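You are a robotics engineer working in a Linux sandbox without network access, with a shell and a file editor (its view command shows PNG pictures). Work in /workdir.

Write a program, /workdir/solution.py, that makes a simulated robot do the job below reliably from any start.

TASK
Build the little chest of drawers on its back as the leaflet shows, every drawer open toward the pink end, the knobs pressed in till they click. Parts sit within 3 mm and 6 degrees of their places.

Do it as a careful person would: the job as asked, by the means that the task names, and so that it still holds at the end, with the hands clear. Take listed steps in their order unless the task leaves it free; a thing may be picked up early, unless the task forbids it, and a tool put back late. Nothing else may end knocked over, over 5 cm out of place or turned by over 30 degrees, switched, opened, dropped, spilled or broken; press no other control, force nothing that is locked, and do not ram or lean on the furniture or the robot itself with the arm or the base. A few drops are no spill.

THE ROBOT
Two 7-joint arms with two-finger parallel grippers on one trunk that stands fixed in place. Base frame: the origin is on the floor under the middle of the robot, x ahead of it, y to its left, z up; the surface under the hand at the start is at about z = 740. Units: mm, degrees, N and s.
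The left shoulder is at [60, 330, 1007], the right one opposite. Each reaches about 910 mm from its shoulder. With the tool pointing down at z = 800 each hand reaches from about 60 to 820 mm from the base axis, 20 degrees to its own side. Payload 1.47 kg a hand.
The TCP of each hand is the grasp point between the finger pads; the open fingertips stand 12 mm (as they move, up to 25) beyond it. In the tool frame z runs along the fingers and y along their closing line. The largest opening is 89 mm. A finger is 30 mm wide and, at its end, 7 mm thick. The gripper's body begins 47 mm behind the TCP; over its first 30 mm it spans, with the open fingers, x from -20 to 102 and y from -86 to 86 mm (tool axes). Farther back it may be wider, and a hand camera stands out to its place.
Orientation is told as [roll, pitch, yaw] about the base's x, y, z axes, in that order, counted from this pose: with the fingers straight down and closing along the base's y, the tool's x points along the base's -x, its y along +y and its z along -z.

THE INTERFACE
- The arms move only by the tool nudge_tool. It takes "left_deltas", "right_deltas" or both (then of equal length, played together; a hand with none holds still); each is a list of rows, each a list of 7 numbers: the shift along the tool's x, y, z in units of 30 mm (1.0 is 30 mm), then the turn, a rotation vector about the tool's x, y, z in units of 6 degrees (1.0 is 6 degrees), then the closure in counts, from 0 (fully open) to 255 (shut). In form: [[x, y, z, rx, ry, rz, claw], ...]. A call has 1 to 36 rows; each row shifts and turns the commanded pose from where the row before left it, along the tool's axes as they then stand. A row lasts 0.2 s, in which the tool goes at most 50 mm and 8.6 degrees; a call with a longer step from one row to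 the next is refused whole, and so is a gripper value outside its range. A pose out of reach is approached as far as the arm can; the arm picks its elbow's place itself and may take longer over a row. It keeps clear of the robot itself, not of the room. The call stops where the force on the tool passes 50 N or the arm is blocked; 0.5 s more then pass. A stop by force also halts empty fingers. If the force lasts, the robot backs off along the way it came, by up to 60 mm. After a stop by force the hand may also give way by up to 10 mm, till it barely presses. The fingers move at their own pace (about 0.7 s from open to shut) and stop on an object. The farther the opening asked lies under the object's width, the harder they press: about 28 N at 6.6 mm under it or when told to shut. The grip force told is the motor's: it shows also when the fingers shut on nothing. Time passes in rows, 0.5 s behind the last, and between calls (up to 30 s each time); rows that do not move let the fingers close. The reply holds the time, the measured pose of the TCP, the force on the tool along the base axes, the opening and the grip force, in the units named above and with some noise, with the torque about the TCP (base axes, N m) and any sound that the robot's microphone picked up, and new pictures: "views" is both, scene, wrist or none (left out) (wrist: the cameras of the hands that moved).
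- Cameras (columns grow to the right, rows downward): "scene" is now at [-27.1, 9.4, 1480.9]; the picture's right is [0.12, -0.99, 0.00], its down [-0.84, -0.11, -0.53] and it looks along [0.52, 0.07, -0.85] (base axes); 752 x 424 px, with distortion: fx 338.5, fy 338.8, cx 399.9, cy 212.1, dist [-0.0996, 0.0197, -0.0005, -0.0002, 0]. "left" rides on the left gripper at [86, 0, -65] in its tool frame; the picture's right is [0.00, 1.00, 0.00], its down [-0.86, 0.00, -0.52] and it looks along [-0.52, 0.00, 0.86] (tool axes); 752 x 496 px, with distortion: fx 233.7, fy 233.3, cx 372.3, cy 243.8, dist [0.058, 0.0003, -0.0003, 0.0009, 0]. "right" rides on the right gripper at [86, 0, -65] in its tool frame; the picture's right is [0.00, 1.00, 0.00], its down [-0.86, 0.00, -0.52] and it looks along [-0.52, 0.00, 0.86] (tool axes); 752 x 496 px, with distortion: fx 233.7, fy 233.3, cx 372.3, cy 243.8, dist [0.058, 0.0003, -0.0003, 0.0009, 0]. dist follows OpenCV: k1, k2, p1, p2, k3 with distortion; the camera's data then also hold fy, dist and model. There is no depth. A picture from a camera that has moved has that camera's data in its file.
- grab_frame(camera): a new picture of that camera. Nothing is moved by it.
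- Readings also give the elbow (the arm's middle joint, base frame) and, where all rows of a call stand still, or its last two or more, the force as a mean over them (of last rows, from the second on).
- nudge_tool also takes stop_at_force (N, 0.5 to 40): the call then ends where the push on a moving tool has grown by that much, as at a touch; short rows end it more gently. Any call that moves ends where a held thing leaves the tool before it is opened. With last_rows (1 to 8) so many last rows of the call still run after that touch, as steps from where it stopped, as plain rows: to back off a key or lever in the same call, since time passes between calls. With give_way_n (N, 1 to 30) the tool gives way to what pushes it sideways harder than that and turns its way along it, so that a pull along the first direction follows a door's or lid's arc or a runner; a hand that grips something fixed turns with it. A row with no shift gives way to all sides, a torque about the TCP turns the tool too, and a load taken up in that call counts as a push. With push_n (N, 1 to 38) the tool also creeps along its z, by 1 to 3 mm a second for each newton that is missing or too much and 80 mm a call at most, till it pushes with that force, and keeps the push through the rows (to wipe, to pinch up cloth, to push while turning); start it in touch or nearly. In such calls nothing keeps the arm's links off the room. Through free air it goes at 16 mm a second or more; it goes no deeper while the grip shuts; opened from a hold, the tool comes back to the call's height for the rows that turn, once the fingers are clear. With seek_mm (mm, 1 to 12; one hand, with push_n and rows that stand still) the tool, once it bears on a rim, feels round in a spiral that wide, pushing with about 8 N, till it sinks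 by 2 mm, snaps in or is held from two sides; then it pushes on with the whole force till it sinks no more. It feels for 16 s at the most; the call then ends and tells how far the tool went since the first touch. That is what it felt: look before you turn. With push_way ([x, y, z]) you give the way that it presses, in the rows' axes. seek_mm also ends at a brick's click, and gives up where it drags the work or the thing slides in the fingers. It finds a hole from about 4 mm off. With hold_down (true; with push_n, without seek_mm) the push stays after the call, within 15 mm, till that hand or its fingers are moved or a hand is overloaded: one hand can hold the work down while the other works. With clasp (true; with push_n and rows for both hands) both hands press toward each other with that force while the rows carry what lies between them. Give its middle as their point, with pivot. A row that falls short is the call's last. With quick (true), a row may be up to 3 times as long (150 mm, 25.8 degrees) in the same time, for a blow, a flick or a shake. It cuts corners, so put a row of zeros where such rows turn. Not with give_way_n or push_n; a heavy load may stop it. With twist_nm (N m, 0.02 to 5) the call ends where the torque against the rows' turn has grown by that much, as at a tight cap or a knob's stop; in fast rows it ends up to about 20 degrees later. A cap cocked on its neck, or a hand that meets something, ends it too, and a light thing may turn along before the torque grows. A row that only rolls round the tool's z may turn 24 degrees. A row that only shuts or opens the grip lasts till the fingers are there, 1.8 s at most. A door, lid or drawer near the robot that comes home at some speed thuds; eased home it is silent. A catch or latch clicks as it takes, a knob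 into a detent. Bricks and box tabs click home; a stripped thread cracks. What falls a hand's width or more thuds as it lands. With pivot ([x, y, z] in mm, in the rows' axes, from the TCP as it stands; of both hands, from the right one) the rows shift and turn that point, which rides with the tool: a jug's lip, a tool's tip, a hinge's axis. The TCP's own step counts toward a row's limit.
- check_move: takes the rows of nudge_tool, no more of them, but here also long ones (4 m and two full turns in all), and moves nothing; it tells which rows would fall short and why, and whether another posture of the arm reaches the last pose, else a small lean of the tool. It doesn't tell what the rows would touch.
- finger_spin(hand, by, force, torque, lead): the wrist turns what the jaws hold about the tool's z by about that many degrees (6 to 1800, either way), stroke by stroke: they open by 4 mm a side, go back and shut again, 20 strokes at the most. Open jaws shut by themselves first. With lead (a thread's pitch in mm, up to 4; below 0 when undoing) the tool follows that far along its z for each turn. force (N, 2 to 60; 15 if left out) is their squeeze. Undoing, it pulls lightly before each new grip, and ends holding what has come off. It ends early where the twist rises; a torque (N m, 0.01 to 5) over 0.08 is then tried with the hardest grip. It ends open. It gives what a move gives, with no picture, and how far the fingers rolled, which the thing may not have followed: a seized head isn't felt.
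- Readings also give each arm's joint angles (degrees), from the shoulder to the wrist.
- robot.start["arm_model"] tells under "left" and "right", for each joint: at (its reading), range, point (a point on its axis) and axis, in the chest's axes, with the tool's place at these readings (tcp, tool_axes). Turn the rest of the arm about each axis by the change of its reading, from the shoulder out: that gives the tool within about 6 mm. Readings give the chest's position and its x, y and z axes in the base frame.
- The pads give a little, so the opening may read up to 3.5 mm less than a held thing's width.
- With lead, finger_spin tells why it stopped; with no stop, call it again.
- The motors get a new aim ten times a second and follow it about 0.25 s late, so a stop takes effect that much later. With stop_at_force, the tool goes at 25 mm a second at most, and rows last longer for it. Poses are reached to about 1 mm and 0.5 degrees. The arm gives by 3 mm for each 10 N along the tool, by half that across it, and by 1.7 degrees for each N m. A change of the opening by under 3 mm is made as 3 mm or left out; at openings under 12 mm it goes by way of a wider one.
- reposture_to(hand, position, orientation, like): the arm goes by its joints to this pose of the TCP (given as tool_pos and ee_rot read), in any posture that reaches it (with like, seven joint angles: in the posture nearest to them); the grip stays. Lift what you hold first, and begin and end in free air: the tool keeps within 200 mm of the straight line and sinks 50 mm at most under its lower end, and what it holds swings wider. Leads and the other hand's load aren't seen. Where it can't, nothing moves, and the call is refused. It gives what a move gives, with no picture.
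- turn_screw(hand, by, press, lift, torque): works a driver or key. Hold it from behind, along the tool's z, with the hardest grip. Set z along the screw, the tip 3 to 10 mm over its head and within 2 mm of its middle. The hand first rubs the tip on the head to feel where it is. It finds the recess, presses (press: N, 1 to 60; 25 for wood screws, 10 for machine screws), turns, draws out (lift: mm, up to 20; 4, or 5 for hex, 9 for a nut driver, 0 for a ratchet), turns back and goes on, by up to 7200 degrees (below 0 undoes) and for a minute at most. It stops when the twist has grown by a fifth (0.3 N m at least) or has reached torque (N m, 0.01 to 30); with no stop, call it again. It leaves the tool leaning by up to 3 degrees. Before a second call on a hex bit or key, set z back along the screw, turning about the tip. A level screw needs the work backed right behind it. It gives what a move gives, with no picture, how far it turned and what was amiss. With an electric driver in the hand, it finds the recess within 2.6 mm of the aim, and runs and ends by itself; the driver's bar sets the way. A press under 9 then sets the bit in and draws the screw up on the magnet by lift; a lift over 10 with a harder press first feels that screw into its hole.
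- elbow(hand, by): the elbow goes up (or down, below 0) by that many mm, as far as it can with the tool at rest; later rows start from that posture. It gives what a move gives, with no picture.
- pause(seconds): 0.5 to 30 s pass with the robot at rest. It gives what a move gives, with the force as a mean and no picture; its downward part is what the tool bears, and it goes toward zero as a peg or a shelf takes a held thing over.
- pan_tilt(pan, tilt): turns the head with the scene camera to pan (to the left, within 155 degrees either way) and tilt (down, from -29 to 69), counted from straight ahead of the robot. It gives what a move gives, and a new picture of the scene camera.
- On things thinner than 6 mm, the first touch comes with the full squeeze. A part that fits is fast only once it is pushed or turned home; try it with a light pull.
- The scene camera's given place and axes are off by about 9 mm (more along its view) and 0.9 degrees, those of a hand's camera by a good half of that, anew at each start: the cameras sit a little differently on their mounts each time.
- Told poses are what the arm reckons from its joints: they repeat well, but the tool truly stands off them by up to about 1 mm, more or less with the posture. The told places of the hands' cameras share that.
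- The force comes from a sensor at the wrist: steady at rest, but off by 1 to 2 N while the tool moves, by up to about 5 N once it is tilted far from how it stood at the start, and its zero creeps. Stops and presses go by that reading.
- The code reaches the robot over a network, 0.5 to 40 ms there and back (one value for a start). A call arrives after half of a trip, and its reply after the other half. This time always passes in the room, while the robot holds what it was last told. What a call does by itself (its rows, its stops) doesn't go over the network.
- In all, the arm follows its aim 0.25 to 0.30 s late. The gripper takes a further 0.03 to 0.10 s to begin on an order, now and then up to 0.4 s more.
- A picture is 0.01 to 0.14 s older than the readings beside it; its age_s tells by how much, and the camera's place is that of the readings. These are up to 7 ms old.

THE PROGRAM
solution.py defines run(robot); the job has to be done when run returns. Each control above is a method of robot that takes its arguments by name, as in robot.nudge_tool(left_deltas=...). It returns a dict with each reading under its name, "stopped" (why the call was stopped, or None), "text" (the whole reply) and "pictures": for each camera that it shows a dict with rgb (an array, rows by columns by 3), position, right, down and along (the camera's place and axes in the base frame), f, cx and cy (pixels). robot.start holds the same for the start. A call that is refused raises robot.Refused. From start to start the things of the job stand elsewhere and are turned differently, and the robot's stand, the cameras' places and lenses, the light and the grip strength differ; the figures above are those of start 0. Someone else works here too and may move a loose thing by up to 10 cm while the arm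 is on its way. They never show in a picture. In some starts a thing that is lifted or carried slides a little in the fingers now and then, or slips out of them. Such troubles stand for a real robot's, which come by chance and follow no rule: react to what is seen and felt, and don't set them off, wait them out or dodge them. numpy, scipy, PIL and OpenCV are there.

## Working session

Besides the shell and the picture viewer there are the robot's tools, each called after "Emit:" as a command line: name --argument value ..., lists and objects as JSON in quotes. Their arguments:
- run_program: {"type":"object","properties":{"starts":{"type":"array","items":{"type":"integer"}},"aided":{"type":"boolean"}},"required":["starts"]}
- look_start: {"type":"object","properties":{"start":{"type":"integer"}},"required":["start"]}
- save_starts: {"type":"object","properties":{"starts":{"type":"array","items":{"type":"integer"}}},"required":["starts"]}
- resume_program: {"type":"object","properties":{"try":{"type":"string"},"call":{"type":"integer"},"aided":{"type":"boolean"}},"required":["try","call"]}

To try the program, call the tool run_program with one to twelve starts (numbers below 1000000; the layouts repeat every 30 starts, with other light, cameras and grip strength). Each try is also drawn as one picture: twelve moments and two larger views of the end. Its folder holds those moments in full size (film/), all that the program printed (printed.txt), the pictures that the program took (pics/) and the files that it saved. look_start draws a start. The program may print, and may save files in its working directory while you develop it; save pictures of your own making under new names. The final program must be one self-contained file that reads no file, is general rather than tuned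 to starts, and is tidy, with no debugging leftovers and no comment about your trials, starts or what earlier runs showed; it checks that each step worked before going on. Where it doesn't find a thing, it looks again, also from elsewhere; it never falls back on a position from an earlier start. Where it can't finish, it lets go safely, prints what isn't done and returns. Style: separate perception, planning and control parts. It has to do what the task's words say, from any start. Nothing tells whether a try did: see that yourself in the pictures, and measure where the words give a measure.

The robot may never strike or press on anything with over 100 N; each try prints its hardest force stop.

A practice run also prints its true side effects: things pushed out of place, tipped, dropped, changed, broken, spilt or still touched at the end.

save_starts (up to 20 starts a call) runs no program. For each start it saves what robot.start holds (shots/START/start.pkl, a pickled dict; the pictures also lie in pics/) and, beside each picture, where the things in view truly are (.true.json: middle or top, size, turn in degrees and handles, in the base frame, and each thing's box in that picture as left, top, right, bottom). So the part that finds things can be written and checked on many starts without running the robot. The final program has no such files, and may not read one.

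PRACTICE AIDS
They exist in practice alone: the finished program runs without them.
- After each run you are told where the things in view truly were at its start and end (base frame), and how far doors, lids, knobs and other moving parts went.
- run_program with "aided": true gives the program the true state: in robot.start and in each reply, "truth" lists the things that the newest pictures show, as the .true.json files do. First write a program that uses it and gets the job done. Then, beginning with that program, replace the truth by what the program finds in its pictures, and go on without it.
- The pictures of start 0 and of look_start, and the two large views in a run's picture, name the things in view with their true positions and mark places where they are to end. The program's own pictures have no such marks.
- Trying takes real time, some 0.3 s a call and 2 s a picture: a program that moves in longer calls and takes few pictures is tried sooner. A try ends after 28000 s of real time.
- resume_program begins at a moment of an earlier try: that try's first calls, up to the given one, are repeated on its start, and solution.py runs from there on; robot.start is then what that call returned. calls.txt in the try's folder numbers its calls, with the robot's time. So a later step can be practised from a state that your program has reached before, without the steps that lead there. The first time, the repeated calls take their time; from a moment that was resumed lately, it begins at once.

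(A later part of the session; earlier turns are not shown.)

```bash
cd /workdir && cat src/00_head.py src/10_geometry.py src/20_models.py src/25_world.py
```

```text
"""Builds the six-drawer chest on its back, as its leaflet shows.

Lengths are in mm and angles in degrees. Poses are 4 x 4 matrices in the robot's base frame.
The file has five parts: geometry, the models of the parts and the robot, perception, planning,
and control, which ends with the job itself.
"""
import functools
import itertools
import math
import re

import cv2
import numpy as np
from scipy import ndimage
from scipy.spatial.transform import Rotation


# ======================================================================================
# Geometry
# ======================================================================================

UP = np.array([0.0, 0.0, 1.0])
QUARTER_TURNS = Rotation.create_group("O").as_matrix().round()     # the 24 ways to turn a cube into itself


def unit(v):
    v = np.asarray(v, float)
    return v / np.maximum(np.linalg.norm(v, axis=-1, keepdims=True), 1e-12)


def wrap(angle, period=360.0):
    return (angle + period / 2) % period - period / 2


def rotation(vector):
    """The matrix of a rotation vector given in degrees."""
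    return cv2.Rodrigues(np.radians(np.asarray(vector, float)))[0]


def rotation_vector(matrix):
    return Rotation.from_matrix(matrix[:3, :3]).as_rotvec(degrees=True)


def pose(position=(0, 0, 0), axes=None):
    result = np.eye(4)
    result[:3, 3] = position
    if axes is not None:
        result[:3, :3] = axes
    return result


def shift(x=0.0, y=0.0, z=0.0):
    return pose((x, y, z))


def turn(x=0.0, y=0.0, z=0.0):
    return pose(axes=rotation((x, y, z)))


def flat_pose(x, y, z, yaw):
    return pose((x, y, z), rotation((0, 0, yaw)))


def twist(values):
    """The pose of three shifts and a rotation vector."""
    return pose(values[:3], rotation(values[3:]))


def twists(rows):
    frames = np.tile(np.eye(4), (len(rows), 1, 1))
    frames[:, :3, 3], frames[:, :3, :3] = rows[:, :3], Rotation.from_rotvec(rows[:, 3:], degrees=True).as_matrix()
    return frames


def inverse(frame):
    return pose(-frame[:3, :3].T @ frame[:3, 3], frame[:3, :3].T)


def rigid(frame):
    """The pose with its axes at right angles again, as rounding errors grow in chains of products."""
    left, _, right = np.linalg.svd(frame[:3, :3])
    return pose(frame[:3, 3], left @ right)


def apply(frame, points):
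    return np.asarray(points, float) @ frame[:3, :3].T + frame[:3, 3]


def apply_each(frames, points):
    """The points under each of many poses, indexed [pose, point]."""
    return points @ frames[:, :3, :3].transpose(0, 2, 1) + frames[:, None, :3, 3]


def raised(frame, height):
    return shift(z=height) @ frame


def yaw_of(frame):
    return math.degrees(math.atan2(frame[1, 0], frame[0, 0]))


def gap(a, b):
    """Distance and angle between two poses."""
    return np.linalg.norm(a[:3, 3] - b[:3, 3]), np.linalg.norm(rotation_vector(a[:3, :3].T @ b[:3, :3]))


class Boxes:
    """A set of boxes, each with a pose and half sizes."""

    def __init__(self, frames=(), halves=()):
        self.frames = np.array(frames, float).reshape(-1, 4, 4)
        self.halves = np.array(halves, float).reshape(-1, 3)

    @staticmethod
    def spanning(*spans):
        """Upright boxes, each given as (x0, x1, y0, y1, z0, z1)."""
        limits = np.array(spans, float).reshape(-1, 3, 2)
        return Boxes([pose(c) for c in limits.mean(2)], np.abs(limits[:, :, 1] - limits[:, :, 0]) / 2)

    def __add__(self, other):
        return Boxes(np.concatenate([self.frames, other.frames]), np.concatenate([self.halves, other.halves]))

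    def moved(self, frame):
        return Boxes(frame @ self.frames, self.halves)

    def grown(self, margin):
        return Boxes(self.frames, np.maximum(self.halves + margin, 0.01))

    def corners(self):
        signs = np.array(list(itertools.product((-1, 1), repeat=3)))
        return np.array([apply(frame, signs * half) for frame, half in zip(self.frames, self.halves)])

    def _local(self, points):
        return (points[None] - self.frames[:, None, :3, 3]) @ self.frames[:, :3, :3]

    def distance(self, points):
        """The distance of each point from the nearest box; below zero inside one."""
        if not len(self.frames):
            return np.full(len(points), np.inf)
        excess = np.abs(self._local(points)) - self.halves[:, None]
        return (np.linalg.norm(np.maximum(excess, 0), axis=2) + np.minimum(excess.max(2), 0)).min(0)

    def reach(self, eye, points):
        """After what share of the way from the eye to each point the line meets a box; infinite if it meets none."""
        if not len(self.frames):
            return np.full(len(points), np.inf)
        start = self._local(eye[None])
        way = self._local(points) - start
        way[np.abs(way) < 1e-9] = 1e-9
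        a, b = (-self.halves[:, None] - start) / way, (self.halves[:, None] - start) / way
        enter, leave = np.minimum(a, b).max(2), np.maximum(a, b).min(2)
        return np.where((enter < leave) & (enter > 0), enter, np.inf).min(0)

    def surface(self, spacing):
        """Points on the faces of the boxes."""
        points = []
        for frame, half in zip(self.frames, self.halves):
            ticks = [np.linspace(-h, h, int(math.ceil(2 * h / spacing)) + 1) for h in half]
            grid = np.stack(np.meshgrid(*ticks, indexing="ij"), -1).reshape(-1, 3)
            points.append(apply(frame, grid[(np.abs(grid) > half - 1e-6).any(1)]))
        return np.concatenate(points)

# ======================================================================================
# Models: the parts of the kit, the gripper and the arm
# ======================================================================================

TABLE = 740.0            # height of the work surface
DEPTH = 60.0             # height of the sleeve, the dividers and the drawers
FLOOR = 3.0              # thickness of the back's floor
RACK_FLOOR = 6.0         # the dividers stand this far over the table in their rack
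COLUMN, ROW = 29.5, 43.0  # the cells' middles lie at +-COLUMN, and at 0 and +-ROW
ROWS = {"pink": -ROW, "white": 0.0, "teal": ROW}    # drawers open toward -y, the pink end

# A knob as (height, radius) pairs, from the head's top to the peg's tip; the head's middle is at 0.
KNOB_PROFILE = np.array([(4.5, 6.0), (3.5, 7.0), (-4.5, 7.0), (-6.3, 3.2), (-9.5, 3.2), (-9.5, 5.3), (-11.5, 5.3),
                         (-11.5, 2.1), (-16.7, 2.1), (-17.5, 1.4)])
KNOB_RADIUS, KNOB_TOP, KNOB_COLLAR, KNOB_TIP = 7.0, 4.5, 11.5, 17.5

KIT = [("back", None, 1), ("sleeve", None, 1), ("drawer", "pink", 2), ("drawer", "teal", 2), ("drawer", "white", 2),
       ("long divider", None, 1), ("cross divider", None, 2), ("knob", None, 6)]
# The kinds of part in the leaflet's order, and how high over its seat each is when it first meets the chest
ENTRY = {"sleeve": 13.0, "long divider": DEPTH, "cross divider": DEPTH, "drawer": DEPTH, "knob": KNOB_TIP - KNOB_COLLAR}


def loop(a, b, z):
    corners = [(a, b, z), (-a, b, z), (-a, -b, z), (a, -b, z)]
    return list(zip(corners, corners[1:] + corners[:1]))


def posts(a, b, z0, z1):
    return [((i * a, j * b, z0), (i * a, j * b, z1)) for i in (1, -1) for j in (1, -1)]


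def wire_box(a, b, z0, z1):
    return loop(a, b, z0) + loop(a, b, z1) + posts(a, b, z0, z1)


def walls(a, b, inner_a, inner_b, z0, z1):
    return Boxes.spanning((inner_a, a, -b, b, z0, z1), (-a, -inner_a, -b, b, z0, z1),
                          (-a, a, inner_b, b, z0, z1), (-a, a, -b, -inner_b, z0, z1))


class Shape:
    """A part's solid as boxes, its straight edges as points with directions, and convex pieces for its silhouette.

    `skin` holds points on its surface, and `core` points within its pieces."""

    def __init__(self, boxes, lines, spacing=3.0, coarseness=12.0, pieces=None):
        self.boxes = boxes
        self.skin = boxes.surface(coarseness)
        self.hull = Boxes.spanning(np.c_[self.skin.min(0), self.skin.max(0)].ravel())
        self.middle, self.half = self.hull.frames[0, :3, 3], self.hull.halves[0]
        self.pieces = self.hull.corners() if pieces is None else pieces
        shares = 0.5 + 0.45 * np.cos(np.outer(np.arange(1, 41), (0.8192, 0.671, 0.5497)) % 1 * math.pi)
        self.core = np.array([low + share * (high - low) for share, low, high in zip(
            shares, itertools.cycle(self.pieces.min(1)), itertools.cycle(self.pieces.max(1)))])
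        self.points, self.tangents = np.zeros((0, 3)), np.zeros((0, 3))
        for start, end in np.array(lines, float).reshape(-1, 2, 3):
            length, way = np.linalg.norm(end - start), unit(end - start)
            count = max(1, int((length - 3) / spacing))
            steps = 1.5 + (np.arange(count) + 0.5) / count * (length - 3)
            self.points = np.vstack([self.points, start + steps[:, None] * way])
            self.tangents = np.vstack([self.tangents, np.tile(way, (count, 1))])


def back_shape():
    boxes = walls(65.9, 71.5, 63.1, 68.7, 0, 16) + Boxes.spanning((-65.9, 65.9, -71.5, 71.5, 0, FLOOR))
    return Shape(boxes, wire_box(65.9, 71.5, 0, 16) + loop(63.1, 68.7, 16) + loop(63.1, 68.7, FLOOR))


def sleeve_shape():
    """A blue wall, lined with panels; the gaps between the panels are the grooves."""
    boxes, lines = walls(62.45, 68, 59.45, 65, 0, DEPTH), wire_box(62.45, 68, 0, DEPTH)
    for side in (1, -1):
        panels = [(side * 59.45, side * 57.6, a, b) for a, b in ((-65, -23.6), (-19.4, 19.4), (23.6, 65))]
        panels += [(a, b, side * 65, side * 63.15) for a, b in ((-57.6, -2.1), (2.1, 57.6))]
        for x0, x1, y0, y1 in panels:
            boxes += Boxes.spanning((x0, x1, y0, y1, 0, DEPTH))
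            lengthwise = abs(y1 - y0) > abs(x1 - x0)
            outer, inner = (((x0, y0), (x0, y1)), ((x1, y0), (x1, y1))) if lengthwise else \
                (((x0, y0), (x1, y0)), ((x0, y1), (x1, y1)))
            lines += [[(*p, z) for p in ends] for ends, z in ((outer, DEPTH), (inner, DEPTH), (inner, 0))]
            lines += [((*p, 0), (*p, DEPTH)) for p in inner if min(abs(p[0]), abs(p[1])) < 30]
    return Shape(boxes, lines, pieces=walls(62.45, 68, 57.6, 63.15, 0, DEPTH).corners())


def divider_shape(length, slots, slot_span):
    """A board along x with slots at the given places, each over the given heights."""
    half, (z0, z1) = length / 2, slot_span
    cuts = [-half] + [s + d for s in slots for d in (-2.1, 2.1)] + [half]
    open_z, shut_z = (DEPTH, 0) if z1 == DEPTH else (0, DEPTH)
    boxes = Boxes.spanning((-half, half, -1.5, 1.5, shut_z, z0 + z1 - open_z))
    lines = posts(half, 1.5, 0, DEPTH) + [((-half, y, shut_z), (half, y, shut_z)) for y in (-1.5, 1.5)]
    lines += [((x, -1.5, z), (x, 1.5, z)) for x in (-half, half) for z in (0, DEPTH)] * 4
    for a, b in zip(cuts[::2], cuts[1::2]):
        boxes += Boxes.spanning((a, b, -1.5, 1.5, z0, z1))
        lines += [((a, y, open_z), (b, y, open_z)) for y in (-1.5, 1.5)]
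    lines += [((x, y, z0 + 3), (x, y, z1 - 3)) for x in cuts[1:-1] for y in (-1.5, 1.5)]
    return Shape(boxes, lines)


def drawer_shape():
    """A box that stands on its rear end, with its knob hole on top and its open side toward -y."""
    a, b, wall, front, bevel = 27.0, 19.0, 2.4, 4.0, 0.2
    boxes = Boxes.spanning((-a, a, -b, b, DEPTH - front, DEPTH), (-a, a, -b, b, 0, wall), (-a, a, b - wall, b, 0, DEPTH),
                           (-a, wall - a, -b, b, 0, DEPTH), (a - wall, a, -b, b, 0, DEPTH))
    mouth = [(a - wall, -b, wall), (a - wall, -b, DEPTH - front), (wall - a, -b, DEPTH - front), (wall - a, -b, wall)]
    lines = wire_box(a - bevel, b - bevel, bevel, DEPTH - bevel) + list(zip(mouth, mouth[1:] + mouth[:1]))
    return Shape(boxes.grown(-bevel), lines, 2.0)


def knob_shape():
    angles = np.radians(np.arange(0, 360, 18))
    rings = [np.c_[r * np.cos(angles), r * np.sin(angles), np.full(len(angles), z)] for z, r in KNOB_PROFILE]
    boxes = Boxes.spanning((-7, 7, -7, 7, -4.5, 4.5), (-5, 5, -5, 5, -11.5, -4.5), (-2, 2, -2, 2, -17.5, -11.5))
    return Shape(boxes, [], coarseness=7.0, pieces=np.array([np.vstack(pair) for pair in zip(rings, rings[1:])]))


SHAPES = {
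    "back": back_shape(),
    "sleeve": sleeve_shape(),
    "long divider": divider_shape(129, (-ROW / 2, ROW / 2), (DEPTH / 2, DEPTH)),
    "cross divider": divider_shape(118, (0,), (0, DEPTH / 2)),
    "drawer": drawer_shape(),
    "knob": knob_shape(),
}

DIVIDERS = ("long divider", "cross divider")

WIDEST = 89.0


def fingertip(opening):
    """How far the fingertips stand beyond the TCP."""
    return float(np.interp(opening, (0, 14, 19, 33, 47, 68, 89), (24.2, 25, 25, 24.5, 23, 18.9, 12)))


def finger_boxes(opening):
    """The pads, their brackets and their links, in the tool's axes."""
    tip, inner = fingertip(opening), opening / 2
    spans = [(-15, 15, inner, inner + 7, tip - 45, tip), (-8.5, 8.5, inner + 7, inner + 13, tip - 45, tip - 7),
             (-15, 15, inner, inner + 18, tip - 62, tip - 42), (-9, 9, inner + 8, 56 + 0.34 * opening, -95, tip - 62)]
    return Boxes.spanning(*[(x0, x1, s * y0, s * y1, z0, z1) for x0, x1, y0, y1, z0, z1 in spans for s in (1, -1)])


PALM = Boxes.spanning((-23, 23, -50, 50, -80, -47), (-38, 38, -52, 52, -180, -80), (-57, -30, -17, 17, -135, -73))
CAMERA_BODY = Boxes.spanning((70, 104, -18, 18, -106, -60), (35, 75, -6, 6, -125, -85))


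@functools.lru_cache(maxsize=None)
def hand_shape(opening):
    """The whole hand at an opening in whole mm."""
    return Shape(finger_boxes(opening) + PALM + CAMERA_BODY, [], coarseness=16.0)


# Balls that cover the arm: (joint that carries it, x, y and z from the shoulder with all joints at zero, radius)
ARM_BALLS = np.array([(2, 0, 0, 130, 66), (3, 10, 0, 220, 62), (3, 52, 25, 293, 62), (4, 52, -25, 293, 62),
                      (4, 10, 0, 365, 55), (5, -25, 0, 440, 48), (5, -25, 0, 510, 52), (5, -25, 20, 575, 52),
                      (5, -25, 30, 635, 48), (6, -25, -20, 635, 50), (6, -101, 0, 635, 52), (6, -101, 0, 690, 44)], float)


# The robot's own stand: the arms' columns and the head's mast
STAND = Boxes.spanning((-10, 130, 260, 400, TABLE, 1080), (-10, 130, -400, -260, TABLE, 1080),
                       (-130, 30, -80, 80, TABLE, 1550))


class Arm:
    """Kinematics of a seven-joint arm with a spherical shoulder and an offset wrist."""

    def __init__(self, model, chest):
        self.limits = np.array(model["range"], float)
        self.limits[5, 0] = -4      # the wrist stays bent one way: the robot carries no load through to the other
        link, points, axes = np.eye(4), [], []
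        for at, point, axis in zip(model["at"], np.array(model["point"]), unit(model["axis"])):
            points.append(apply(link, point))
            axes.append(link[:3, :3] @ axis)
            link = link @ pose(point) @ turn(*(-at * axis)) @ pose(-point)
        self.shoulder = apply(chest, points[0])
        self.signs = np.sign([axis[2 - k % 2] for k, axis in enumerate(axes)])
        self.points = (np.array(points) - points[0]) * (1, 0, 1)
        self.tool = pose((apply(link, model["tcp"]) - points[0]) * (1, 0, 1), np.diag([-1.0, -1.0, 1.0]))

    @staticmethod
    def _turns(axis, angles):
        return Rotation.from_euler(axis, np.reshape(angles, (-1, 1)), degrees=True).as_matrix()

    def links(self, joints):
        """For rows of joint angles: how each of the seven links is moved, indexed [link, row]."""
        angles = np.atleast_2d(joints) * self.signs
        link, result = np.tile(pose(self.shoulder), (len(angles), 1, 1)), []
        for k, point in enumerate(self.points):
            step = np.tile(np.eye(4), (len(angles), 1, 1))
            step[:, :3, :3] = self._turns("zy"[k % 2], angles[:, k])
            step[:, :3, 3] = point - step[:, :3, :3] @ point
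            link = link @ step
            result.append(link)
        return np.array(result)

    def body(self, joints):
        """For rows of joint angles: the tool's poses and the middles of the arm's balls."""
        links = self.links(joints)
        carriers = links[ARM_BALLS[:, 0].astype(int) - 1]
        balls = np.einsum("bnij,bj->nbi", carriers[:, :, :3, :3], ARM_BALLS[:, 1:4])
        return links[6] @ self.tool, balls + carriers[:, :, :3, 3].transpose(1, 0, 2)

    def postures(self, tool, margin=8.0):
        """All joint angles that reach the pose, taken along the last joint's range."""
        last = np.arange(-170.0, 170.1, 1.0)
        hand = tool[:3, :3] @ self.tool[:3, :3].T @ self._turns("z", -last)
        elbow, forearm = self.points[3], self.points[5] - self.points[3]
        wrist = tool[:3, 3] - self.shoulder - hand @ (self.tool[:3, 3] - self.points[5])
        cosine = ((wrist ** 2).sum(1) - elbow @ elbow - forearm @ forearm) / (
            2 * np.linalg.norm(elbow) * np.linalg.norm(forearm))
        bend = np.degrees(np.arccos(np.clip(cosine, -1, 1)) + math.atan2(elbow[0], elbow[2])
                          - math.atan2(forearm[0], forearm[2]))
        bent = self._turns("y", bend)
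        line, shaft = unit(elbow + bent @ forearm), bent[:, :, 2]
        lean = (line * shaft).sum(1, keepdims=True)
        aside = unit(shaft - lean * line)
        aim, hinge = unit(wrist), hand[:, :, 1]
        share = (aim * hinge).sum(1, keepdims=True)
        across = unit(hinge - share * aim)
        swing = -lean * share / np.sqrt(np.maximum((1 - lean ** 2) * (1 - share ** 2), 1e-12))
        usable = (np.abs(cosine) < 0.96) & (np.abs(swing[:, 0]) < 1)
        found = []
        for side, flip in itertools.product((1, -1), (1, -1)):
            out = swing * across + side * np.sqrt(np.maximum(1 - swing ** 2, 0)) * np.cross(aim, across)
            upper = np.stack([aim, out, np.cross(aim, out)], 2) @ np.stack([line, aside, np.cross(line, aside)], 1)
            rest = (upper @ bent).transpose(0, 2, 1) @ hand
            angles = np.degrees([np.arctan2(flip * upper[:, 1, 2], flip * upper[:, 0, 2]),
                                 flip * np.arccos(np.clip(upper[:, 2, 2], -1, 1)),
                                 np.arctan2(flip * upper[:, 2, 1], -flip * upper[:, 2, 0]), np.radians(bend),
                                 np.arctan2(-rest[:, 0, 1], rest[:, 1, 1]),
                                 np.arctan2(-rest[:, 2, 0], rest[:, 2, 2]), np.radians(last)]).T
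            found.append(angles[usable] * self.signs)
        found = np.concatenate(found)
        return found[((found > self.limits[:, 0] + margin) & (found < self.limits[:, 1] - margin)).all(1)]


class Thing:
    """A part of the kit. `place` is its pose in the back's axes once it is built in; `lost` if its pose is stale.

    `troubles` counts the steps with it that failed, and `missed` lists the grips that failed to take it."""

    def __init__(self, kind, frame, colour=None, lost=False):
        self.kind, self.pose, self.colour, self.place = kind, frame, colour, None
        self.shape, self.lost, self.troubles, self.missed = SHAPES[kind], lost, 0, []

    def __str__(self):
        return f"{self.colour} {self.kind}" if self.kind == "drawer" else self.kind

    @property
    def middle(self):
        return apply(self.pose, self.shape.middle)

    @property
    def skin(self):
        return apply(self.pose, self.shape.skin)


class World:
    """What is known of the room: the parts, the wall and leaflets, and the low clutter on the table."""

    def __init__(self):
        self.things = [Thing(kind, np.eye(4), colour, lost=True) for kind, colour, count in KIT for _ in range(count)]
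        self.find("back")[0].place = np.eye(4)
        self.extent, self.fixtures, self.clutter = None, Boxes(), None

    def on_table(self, points, margin=0.0):
        x0, x1, y0, y1 = np.array(self.extent) + margin * np.array([1, -1, 1, -1])
        return (points[..., 0] > x0) & (points[..., 0] < x1) & (points[..., 1] > y0) & (points[..., 1] < y1)

    def find(self, kind):
        return [t for t in self.things if t.kind == kind]

    def loose(self, *kinds):
        return [t for t in self.things if t.kind in kinds and t.place is None]

    @property
    def chest(self):
        """The back and all that is built into it."""
        return [t for t in self.things if t.place is not None]

    @property
    def base(self):
        """The part from which the chest's places are reckoned: the sleeve once it is in, until then the back."""
        return next(t for t in self.find("sleeve") + self.find("back") if t.place is not None)

    def seat(self, place):
        """The pose of a place of the chest."""
        return self.base.pose @ inverse(self.base.place) @ place

    def places_for(self, thing):
        """The free places of the chest that a part may take, in the back's axes."""
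        if thing.kind == "drawer":
            places = [shift(x, ROWS[thing.colour], FLOOR) for x in (-COLUMN, COLUMN)]
        elif thing.kind == "knob":
            places = [shift(x, y, FLOOR + DEPTH + KNOB_COLLAR) @ turn(z=yaw)
                      for x in (-COLUMN, COLUMN) for y in ROWS.values() for yaw in range(0, 360, 15)]
        elif thing.kind == "cross divider":
            places = [flat_pose(0, y, FLOOR, yaw) for y in (-ROW / 2, ROW / 2) for yaw in (0, 180)]
        else:
            places = [flat_pose(0, 0, FLOOR, yaw) for yaw in ((0, 180) if thing.kind == "sleeve" else (90, -90))]
        taken = [t.place for t in self.chest if t.kind == thing.kind]
        return [place for place in places if all(np.linalg.norm((place - other)[:2, 3]) > 10 for other in taken)]

    def place_reached(self, thing):
        """The free place that a loose part has sunk more than half way into; None if there is none."""
        for place in self.places_for(thing):
            offset = inverse(self.seat(place)) @ thing.pose
            if np.linalg.norm(offset[:2, 3]) < 3 and offset[2, 3] < 0.55 * ENTRY[thing.kind] and np.linalg.norm(
                    rotation_vector(offset)) < 8:
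                return place
        return None

    def solids(self, skip=(), coarse=False, near=None, above=-math.inf):
        """The boxes of the things, or their hulls if `coarse`; only of those near a point and above a height."""
        boxes = Boxes()
        for thing in self.things:
            if thing not in skip and not thing.lost and (near is None or np.linalg.norm(thing.middle - near) < 260):
                hull = thing.shape.hull.moved(thing.pose)
                if thing.middle[2] + np.abs(thing.pose[2, :3]) @ thing.shape.half > above:
                    boxes += hull if coarse else thing.shape.boxes.moved(thing.pose)
        return boxes

    def distance(self, points, solids, clutter=True):
        """How far each point is from the given solids, the fixtures and the clutter."""
        flat = points.reshape(-1, 3)
        result = (solids + self.fixtures).distance(flat)
        if clutter and self.clutter is not None:
            result = np.minimum(result, self.clutter.distance(flat))
        return result.reshape(points.shape[:-1])
```

```bash
cd /workdir && cat src/30_pictures.py src/35_room.py
```

```text
# ======================================================================================
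# Perception: pictures, and fitting the edges of a model to them
# ======================================================================================


def sample(image, pixels):
    """The image's values at fractional pixels."""
    flat = np.ascontiguousarray(pixels, np.float32).reshape(-1, 2)
    padded = np.zeros((-(-len(flat) // 1024) * 1024 or 1024, 2), np.float32)
    padded[:len(flat)] = flat
    values = cv2.remap(image, padded.reshape(-1, 1024, 2), None, cv2.INTER_LINEAR, borderMode=cv2.BORDER_REPLICATE)
    return values.reshape(len(padded), -1)[:len(flat)].reshape(pixels.shape[:-1] + image.shape[2:])


# Each paint is a line of hues (log red/green, log blue/green, counted from the table's), with a tolerance
# and the least brightness (log, counted from the table's).
PAINTS = {
    "table": ((0.0, 0.0), (0.0, 0.01), 0.06, -1.6),
    "pink": ((0.5, 0.2), (0.8, 0.27), 0.09, -2.0),
    "white": ((0.17, 0.11), (0.26, 0.11), 0.05, -0.8),
    "teal": ((-0.3, 0.13), (-1.2, 0.22), 0.1, -2.2),
    "blue": ((0.05, 0.35), (-0.2, 0.9), 0.12, -2.2),
    "board": ((0.23, 0.0), (0.32, -0.07), 0.055, -1.4),
    "gold": ((0.34, -0.26), (0.52, -0.8), 0.08, -1.4),
    "brass": ((0.22, -0.45), (0.6, -1.5), 0.19, -2.2),
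}


class Camera:
    """What has been learnt about a camera: how it truly sits on its mount, and the table's colour in its pictures."""

    def __init__(self):
        self.correction = np.eye(4)
        self.table_colour = np.log([100.0, 120.0, 101.0])

    def balance(self, logs):
        """Takes the table's colour from a picture that shows enough of it."""
        logs = logs[::4, ::4].reshape(-1, 3)
        hues = logs[:, ::2] - logs[:, 1:2]
        green = (np.abs(hues.sum(1) + 0.36) < 0.15) & (np.abs(hues[:, 0] - hues[:, 1]) < 0.45) & (logs[:, 1] > 3.7)
        if green.mean() > 0.08:
            hue = np.median(hues[green], 0)
            green &= np.linalg.norm(hues - hue, axis=1) < 0.07
            self.table_colour = np.median(logs[green, 1]) + np.insert(np.median(hues[green], 0), 1, 0)


class Picture:
    """A picture with its camera's pose; `tool` and `screens` are the hand and what it hides."""

    def __init__(self, data, camera, tool=None, screens=None):
        self.rgb = np.asarray(data["rgb"])
        self.camera, self.tool, self.screens = camera, tool, screens or Boxes()
        self.told = rigid(pose(data["position"], np.array([data["right"], data["down"], data["along"]]).T))
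        self.focal = np.array([data["f"], data.get("fy", data["f"])], float)
        self.centre = np.array([data["cx"], data["cy"]], float)
        self.dist = np.array(data.get("dist", np.zeros(5)), float)
        self.smooth = cv2.GaussianBlur(self.rgb.astype(np.float32), (0, 0), 0.6)
        logs = np.log(self.smooth + 2)
        camera.balance(logs)
        logs -= camera.table_colour.astype(np.float32)
        self.hues, self.brightness = logs[..., ::2] - logs[..., 1:2], logs.max(2)
        self._tensors, self._robot = {}, None

    @property
    def frame(self):
        return self.told @ self.camera.correction

    @property
    def eye(self):
        return self.frame[:3, 3]

    def project(self, points, frame=None):
        frame = self.frame if frame is None else frame
        local = (np.asarray(points, float) - frame[:3, 3]) @ frame[:3, :3]
        depth = np.maximum(local[..., 2], 1e-3)
        x, y = np.clip(local[..., 0] / depth, -2.5, 2.5), np.clip(local[..., 1] / depth, -2.5, 2.5)
        k1, k2, p1, p2, k3 = self.dist
        r2 = x * x + y * y
        radial = 1 + r2 * (k1 + r2 * (k2 + r2 * k3))
        bent = np.stack([x * radial + 2 * p1 * x * y + p2 * (r2 + 2 * x * x),
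                         y * radial + p1 * (r2 + 2 * y * y) + 2 * p2 * x * y], -1)
        return bent * self.focal + self.centre

    def rays(self, pixels):
        matrix = np.array([[self.focal[0], 0, self.centre[0]], [0, self.focal[1], self.centre[1]], [0, 0, 1]])
        criteria = (cv2.TERM_CRITERIA_COUNT, 25, 0)
        flat = cv2.undistortPointsIter(np.asarray(pixels, float).reshape(-1, 1, 2), matrix, self.dist, None, None,
                                       criteria).reshape(-1, 2)
        return unit(np.c_[flat, np.ones(len(flat))] @ self.frame[:3, :3].T)

    def on_level(self, pixels, height):
        """Where the rays through these pixels meet a level plane."""
        rays = self.rays(pixels)
        return self.eye + rays * ((height - self.eye[2]) / np.minimum(rays[:, 2], -1e-3))[:, None]

    def inside(self, pixels, margin=4):
        height, width = self.rgb.shape[:2]
        return ((pixels > margin) & (pixels < np.array([width, height]) - 1 - margin)).all(-1)

    def shows(self, points, screens=None):
        """Whether each point is in the picture and hidden neither by the hand nor by the screens."""
        ahead = (points - self.eye) @ self.frame[:3, 2] > 10
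        seen = ahead & self.inside(self.project(points))
        for boxes in (self.screens, screens):
            if boxes is not None and seen.any():
                seen[seen] = boxes.reach(self.eye, points[seen]) >= 1
        return seen

    def cover(self, boxes):
        """A mask of the pixels that these boxes fill."""
        mask = np.zeros(self.rgb.shape[:2], np.uint8)
        lattice = np.array(list(itertools.product(np.linspace(-1, 1, 6), repeat=3)))
        for frame, half in zip(boxes.frames, boxes.halves):
            points = apply(frame, lattice * half)
            local = apply(inverse(self.frame), points)
            points = points[local[:, 2] > 0.3 * np.abs(local[:, :2]).max(1) + 2]
            if len(points):
                cv2.fillConvexPoly(mask, cv2.convexHull(np.round(self.project(points)).astype(np.int32)), 1)
        return mask

    def open_pixels(self, boxes):
        """A mask of the pixels that neither the robot nor these boxes fill."""
        if self._robot is None or self._robot[0] is not self.camera.correction:
            self._robot = self.camera.correction, cv2.dilate(self.cover(self.screens), np.ones((7, 7)))
        mask = (1 - (self._robot[1] | self.cover(boxes))).astype(np.float32)
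        mask[[0, 1, -2, -1]] = mask[:, [0, 1, -2, -1]] = 0
        return mask

    def witness(self, points, paints, open_pixels):
        """For each point: how surely the picture has one of the paints there, and whether it is in open view."""
        pixels = self.project(points)
        seen = sample(open_pixels, pixels) * ((points - self.eye) @ self.frame[:3, 2] > 10)
        return self.painted(pixels, paints) * seen, seen

    def painted(self, pixels, paints):
        """How surely each pixel shows one of the paints, from 0 to 1."""
        hues, brightness = sample(self.hues, pixels), sample(self.brightness, pixels)
        result = np.zeros(brightness.shape)
        for paint in paints:
            start, end, tolerance, darkest = PAINTS[paint]
            way, offset = np.subtract(end, start), hues - start
            distance = np.linalg.norm(offset - np.clip(offset @ way / (way @ way), 0, 1)[..., None] * way, axis=-1)
            result = np.maximum(result, np.clip(np.minimum(3 - 2 * distance / tolerance,
                                                           (brightness - darkest) * 4), 0, 1))
        return result

    def edge_strength(self, pixels, normals, blur=0.0):
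        """How plainly an edge across each normal shows at the pixels, or within about `blur` of them; from 0 to 1."""
        if blur not in self._tensors:
            gx, gy = (cv2.Sobel(self.smooth, cv2.CV_32F, dx, 1 - dx, scale=1 / 8) for dx in (1, 0))
            tensor = np.dstack([(gx * gx).sum(2), (gx * gy).sum(2), (gy * gy).sum(2)])
            self._tensors[blur] = cv2.GaussianBlur(tensor, (0, 0), blur) * math.hypot(1, blur) if blur else tensor
        xx, xy, yy = np.moveaxis(sample(self._tensors[blur], pixels), -1, 0)
        nx, ny = normals[..., 0], normals[..., 1]
        across = np.maximum(xx * nx * nx + 2 * xy * nx * ny + yy * ny * ny, 0)
        strength = np.maximum(np.sqrt(across) - np.sqrt(np.maximum(xx + yy - across, 0)), 0)
        return strength / (strength + 8)


class Outline:
    """The edge points of a shape that one picture shows, and where they were found in it."""

    def __init__(self, picture, shape, frame, screens=None):
        self.picture = picture
        points, tangents = shape.points, shape.tangents
        blocks = shape.boxes.grown(-0.2).moved(frame)
        seen = picture.shows(apply(frame, points), blocks + screens if screens else blocks)
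        points, tangents = points[seen], tangents[seen]
        along = picture.project(apply(frame, points + tangents)) - picture.project(apply(frame, points))
        scale = picture.focal[0] / np.linalg.norm(apply(frame, points) - picture.eye, axis=1)
        clear = np.linalg.norm(along, axis=1) > 0.25 * scale
        self.points, self.along = points[clear], unit(along[clear])
        self.normals = self.along[:, ::-1] * (1, -1)
        self.found = self.weights = np.zeros(len(self.points))

    def strength(self, frames):
        """The summed edge strength for each of many poses."""
        return self.picture.edge_strength(self.picture.project(apply_each(frames, self.points)), self.normals).sum(1)

    def match(self, frame, reach):
        """Looks for the edges within `reach` pixels across the model's edges."""
        if not len(self.points):
            return self
        pixels = self.picture.project(apply(frame, self.points))
        steps = np.arange(-reach - 1, reach + 1.01, 0.5)
        grid = (pixels[:, None, None] + steps[:, None, None] * self.normals[:, None, None]
                + np.array([-1.5, -0.5, 0.5, 1.5])[:, None] * self.along[:, None, None])
        profile = sample(self.picture.smooth, grid).mean(2)
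        slope = np.linalg.norm(profile[:, 2:] - profile[:, :-2], axis=2)
        middle = slope[:, 1:-1]
        peaks = (middle >= slope[:, :-2]) & (middle >= slope[:, 2:])
        merit = peaks * np.sqrt(middle) * np.exp(-0.5 * (steps[2:-2] / (0.7 * reach)) ** 2)
        rows, best = np.arange(len(pixels)), merit.argmax(1)
        before, top, after = (slope[rows, best + k] for k in range(3))
        offset = steps[best + 2] + 0.25 * np.clip((after - before) / np.maximum(2 * top - before - after, 1e-6), -1, 1)
        self.found = (pixels * self.normals).sum(1) + offset
        self.weights = peaks[rows, best] * np.clip((top - 2.5) / 8, 0, 1)
        return self

    def errors(self, frame, camera_frame=None):
        """How many pixels each model edge lies off the edge found."""
        return (self.picture.project(apply(frame, self.points), camera_frame) * self.normals).sum(1) - self.found


def minimise(errors, weights, spread, start=None, rounds=4, tolerance=0.5):
    """Robust least squares on pixel errors; `spread` is how far each unknown may be from zero."""
    spread = np.asarray(spread, float)
    values = np.zeros(len(spread)) if start is None else np.array(start, float)
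    free = np.flatnonzero(spread > 0)
    base = errors(values)
    slopes = np.stack([(errors(values + 0.01 * np.eye(len(values))[k]) - base) / 0.01 for k in free], 1)
    step = np.zeros(len(free))
    for _ in range(rounds):
        trust = weights / (1 + ((base + slopes @ step) / tolerance) ** 2)
        normal = slopes.T @ (slopes * trust[:, None]) + np.diag(spread[free] ** -2.0)
        step = -np.linalg.solve(normal, slopes.T @ (trust * base) + values[free] / spread[free] ** 2)
    values[free] += step
    return values


def search_pose(pictures, shape, frame, pivot, ranges, screens=None):
    """The pose with the plainest edges among offsets in the pivot's axes; ranges: {axis: (half span, step)}."""
    outlines = [Outline(p, shape, frame, screens) for p in pictures]
    ticks = [np.arange(-ranges[k][0], ranges[k][0] + 1e-6, ranges[k][1]) if k in ranges else [0.0] for k in range(6)]
    frames = pivot @ twists(np.array(list(itertools.product(*ticks)))) @ inverse(pivot) @ frame
    batches = np.array_split(frames, len(frames) // 500 + 1)
    merit = sum(np.concatenate([o.strength(b) for b in batches]) for o in outlines if len(o.points))
    return frames[np.argmax(merit)] if np.ndim(merit) else frame


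def fit_pose(pictures, shape, frame, pivot, spread, screens=None, prior=None):
    """Refines a pose on the edges, by offsets in the pivot's axes. Gives it with the share of the edges that agree."""
    local = inverse(pivot) @ (frame if prior is None else prior)
    offset = inverse(pivot) @ frame @ inverse(local)
    values = np.r_[offset[:3, 3], rotation_vector(offset)]
    for reach in (2.5, 1.5, 1.5):
        outlines = [Outline(p, shape, frame, screens).match(frame, reach) for p in pictures]
        if sum(len(o.points) for o in outlines) < 12:
            return frame, 0.0
        weights = np.concatenate([o.weights for o in outlines])

        def errors(v, outlines=outlines):
            return np.concatenate([o.errors(pivot @ twist(v) @ local) for o in outlines])

        values = minimise(errors, weights, spread, values)
        frame = pivot @ twist(values) @ local
    return frame, float(np.mean((np.abs(errors(values)) < 0.8) & (weights > 0.15)))

# ======================================================================================
# Perception: the room
# ======================================================================================

LEAFLET_LEAN, LEAFLET_LENGTH = 24.0, 300.0
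CLUTTER_HEIGHT = 42.0


class Grid:
    """Square cells over the table, indexed [x, y]."""

    def __init__(self, cell, x=(160.0, 1000.0), y=(-640.0, 680.0)):
        self.cell, self.origin = cell, np.array([x[0], y[0]])
        self.xs, self.ys = np.arange(x[0], x[1] + cell / 2, cell), np.arange(y[0], y[1] + cell / 2, cell)

    @staticmethod
    def around(centre, reach, cell):
        reach = math.ceil(reach / cell) * cell
        return Grid(cell, (centre[0] - reach, centre[0] + reach), (centre[1] - reach, centre[1] + reach))

    def at(self, height):
        return np.stack([*np.meshgrid(self.xs, self.ys, indexing="ij"), np.full((len(self.xs), len(self.ys)), height)], -1)


def tally(pictures, points, paints, boxes):
    """For each point: in how many pictures it has one of the paints, and how many have it in open view."""
    results = [p.witness(points, paints, p.open_pixels(boxes)) for p in pictures]
    return np.sum(results, 0)


def measure_room(pictures):
    """The table's extent (x0, x1, y0, y1), and boxes for the walls and the leaflets that stand on it."""
    grid = Grid(4.0)
    points = grid.at(TABLE)
    bare = ndimage.binary_opening(tally(pictures, points, ["table"], Boxes())[0] > 0.9, np.ones((3, 3)))
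    xs, ys = grid.xs[bare.sum(1) > 25], grid.ys[bare.sum(0) > 25]
    if not len(xs) or not len(ys):
        return None, Boxes()
    extent = xs[0], xs[-1], ys[0], ys[-1]
    fixtures = Boxes.spanning((-600, 1500, ys[-1], ys[-1] + 300, 0, 2500), (xs[-1], xs[-1] + 300, -1500, 1500, 0, 2500))
    paper = (tally(pictures, points, ["white"], Boxes())[0] > 0.9) & ~bare
    paper = ndimage.binary_fill_holes(ndimage.binary_closing(paper, np.ones((3, 3)))) & ~bare
    paper &= (points[..., 0] > xs[0] + 100) & (points[..., 0] < xs[-1] - 20) & (points[..., 1] < ys[-1] - 20)
    labels, count = ndimage.label(ndimage.binary_opening(paper, np.ones((15, 30))))
    for label in range(1, count + 1):
        cells = points[labels == label]
        foot = cells[:, 0].min()
        sides = cells[cells[:, 0] < foot + 40, 1]
        card = Boxes.spanning((0, 400, sides.min() - 5, sides.max() + 5, -100, LEAFLET_LENGTH))
        fixtures += card.moved(shift(foot - 5, 0, TABLE) @ turn(y=LEAFLET_LEAN))
    return extent, fixtures


class Clutter:
    """Whatever else stands on the table, as a field of distances. Space is free where bare table shows through it."""

    def __init__(self, pictures, world):
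        self.grid, self.views = Grid(2.0), []
        self.add(pictures, world)

    def add(self, pictures, world):
        """Takes in more pictures; they have to show the things where the world now has them."""
        known = world.solids().grown(2.5)
        self.views += [(p, p.open_pixels(known)) for p in pictures]
        points = self.grid.at(TABLE)

        def counts(places):
            return np.sum([p.witness(places, ["table"], mask) for p, mask in self.views], 0)

        bare, seen = counts(points)
        filled = (bare < 0.6) & (seen > 0.9) & world.on_table(points) & (world.fixtures.distance(
            points.reshape(-1, 3)).reshape(bare.shape) > 0)
        filled = ndimage.binary_opening(filled, np.ones((3, 3)))
        levels = np.arange(0, CLUTTER_HEIGHT + 30, self.grid.cell)
        solid = np.zeros(filled.shape + levels.shape, bool)
        for k, level in enumerate(levels[levels <= CLUTTER_HEIGHT]):
            if filled.any():
                filled[filled] = counts(points[filled] + level * UP)[0] < 0.6
            solid[:, :, k] = filled
        solid[0, 0, 0] = True
        self.field = ndimage.distance_transform_edt(~solid, self.grid.cell).astype(np.float32) - self.grid.cell / 2

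    def distance(self, points):
        cells = (points - (*self.grid.origin, TABLE)) / self.grid.cell
        inside = np.clip(cells, 0, np.array(self.field.shape) - 1)
        return (ndimage.map_coordinates(self.field, inside.T, order=1)
                + np.maximum(cells[:, 2] - inside[:, 2], 0) * self.grid.cell * 0.8)
```

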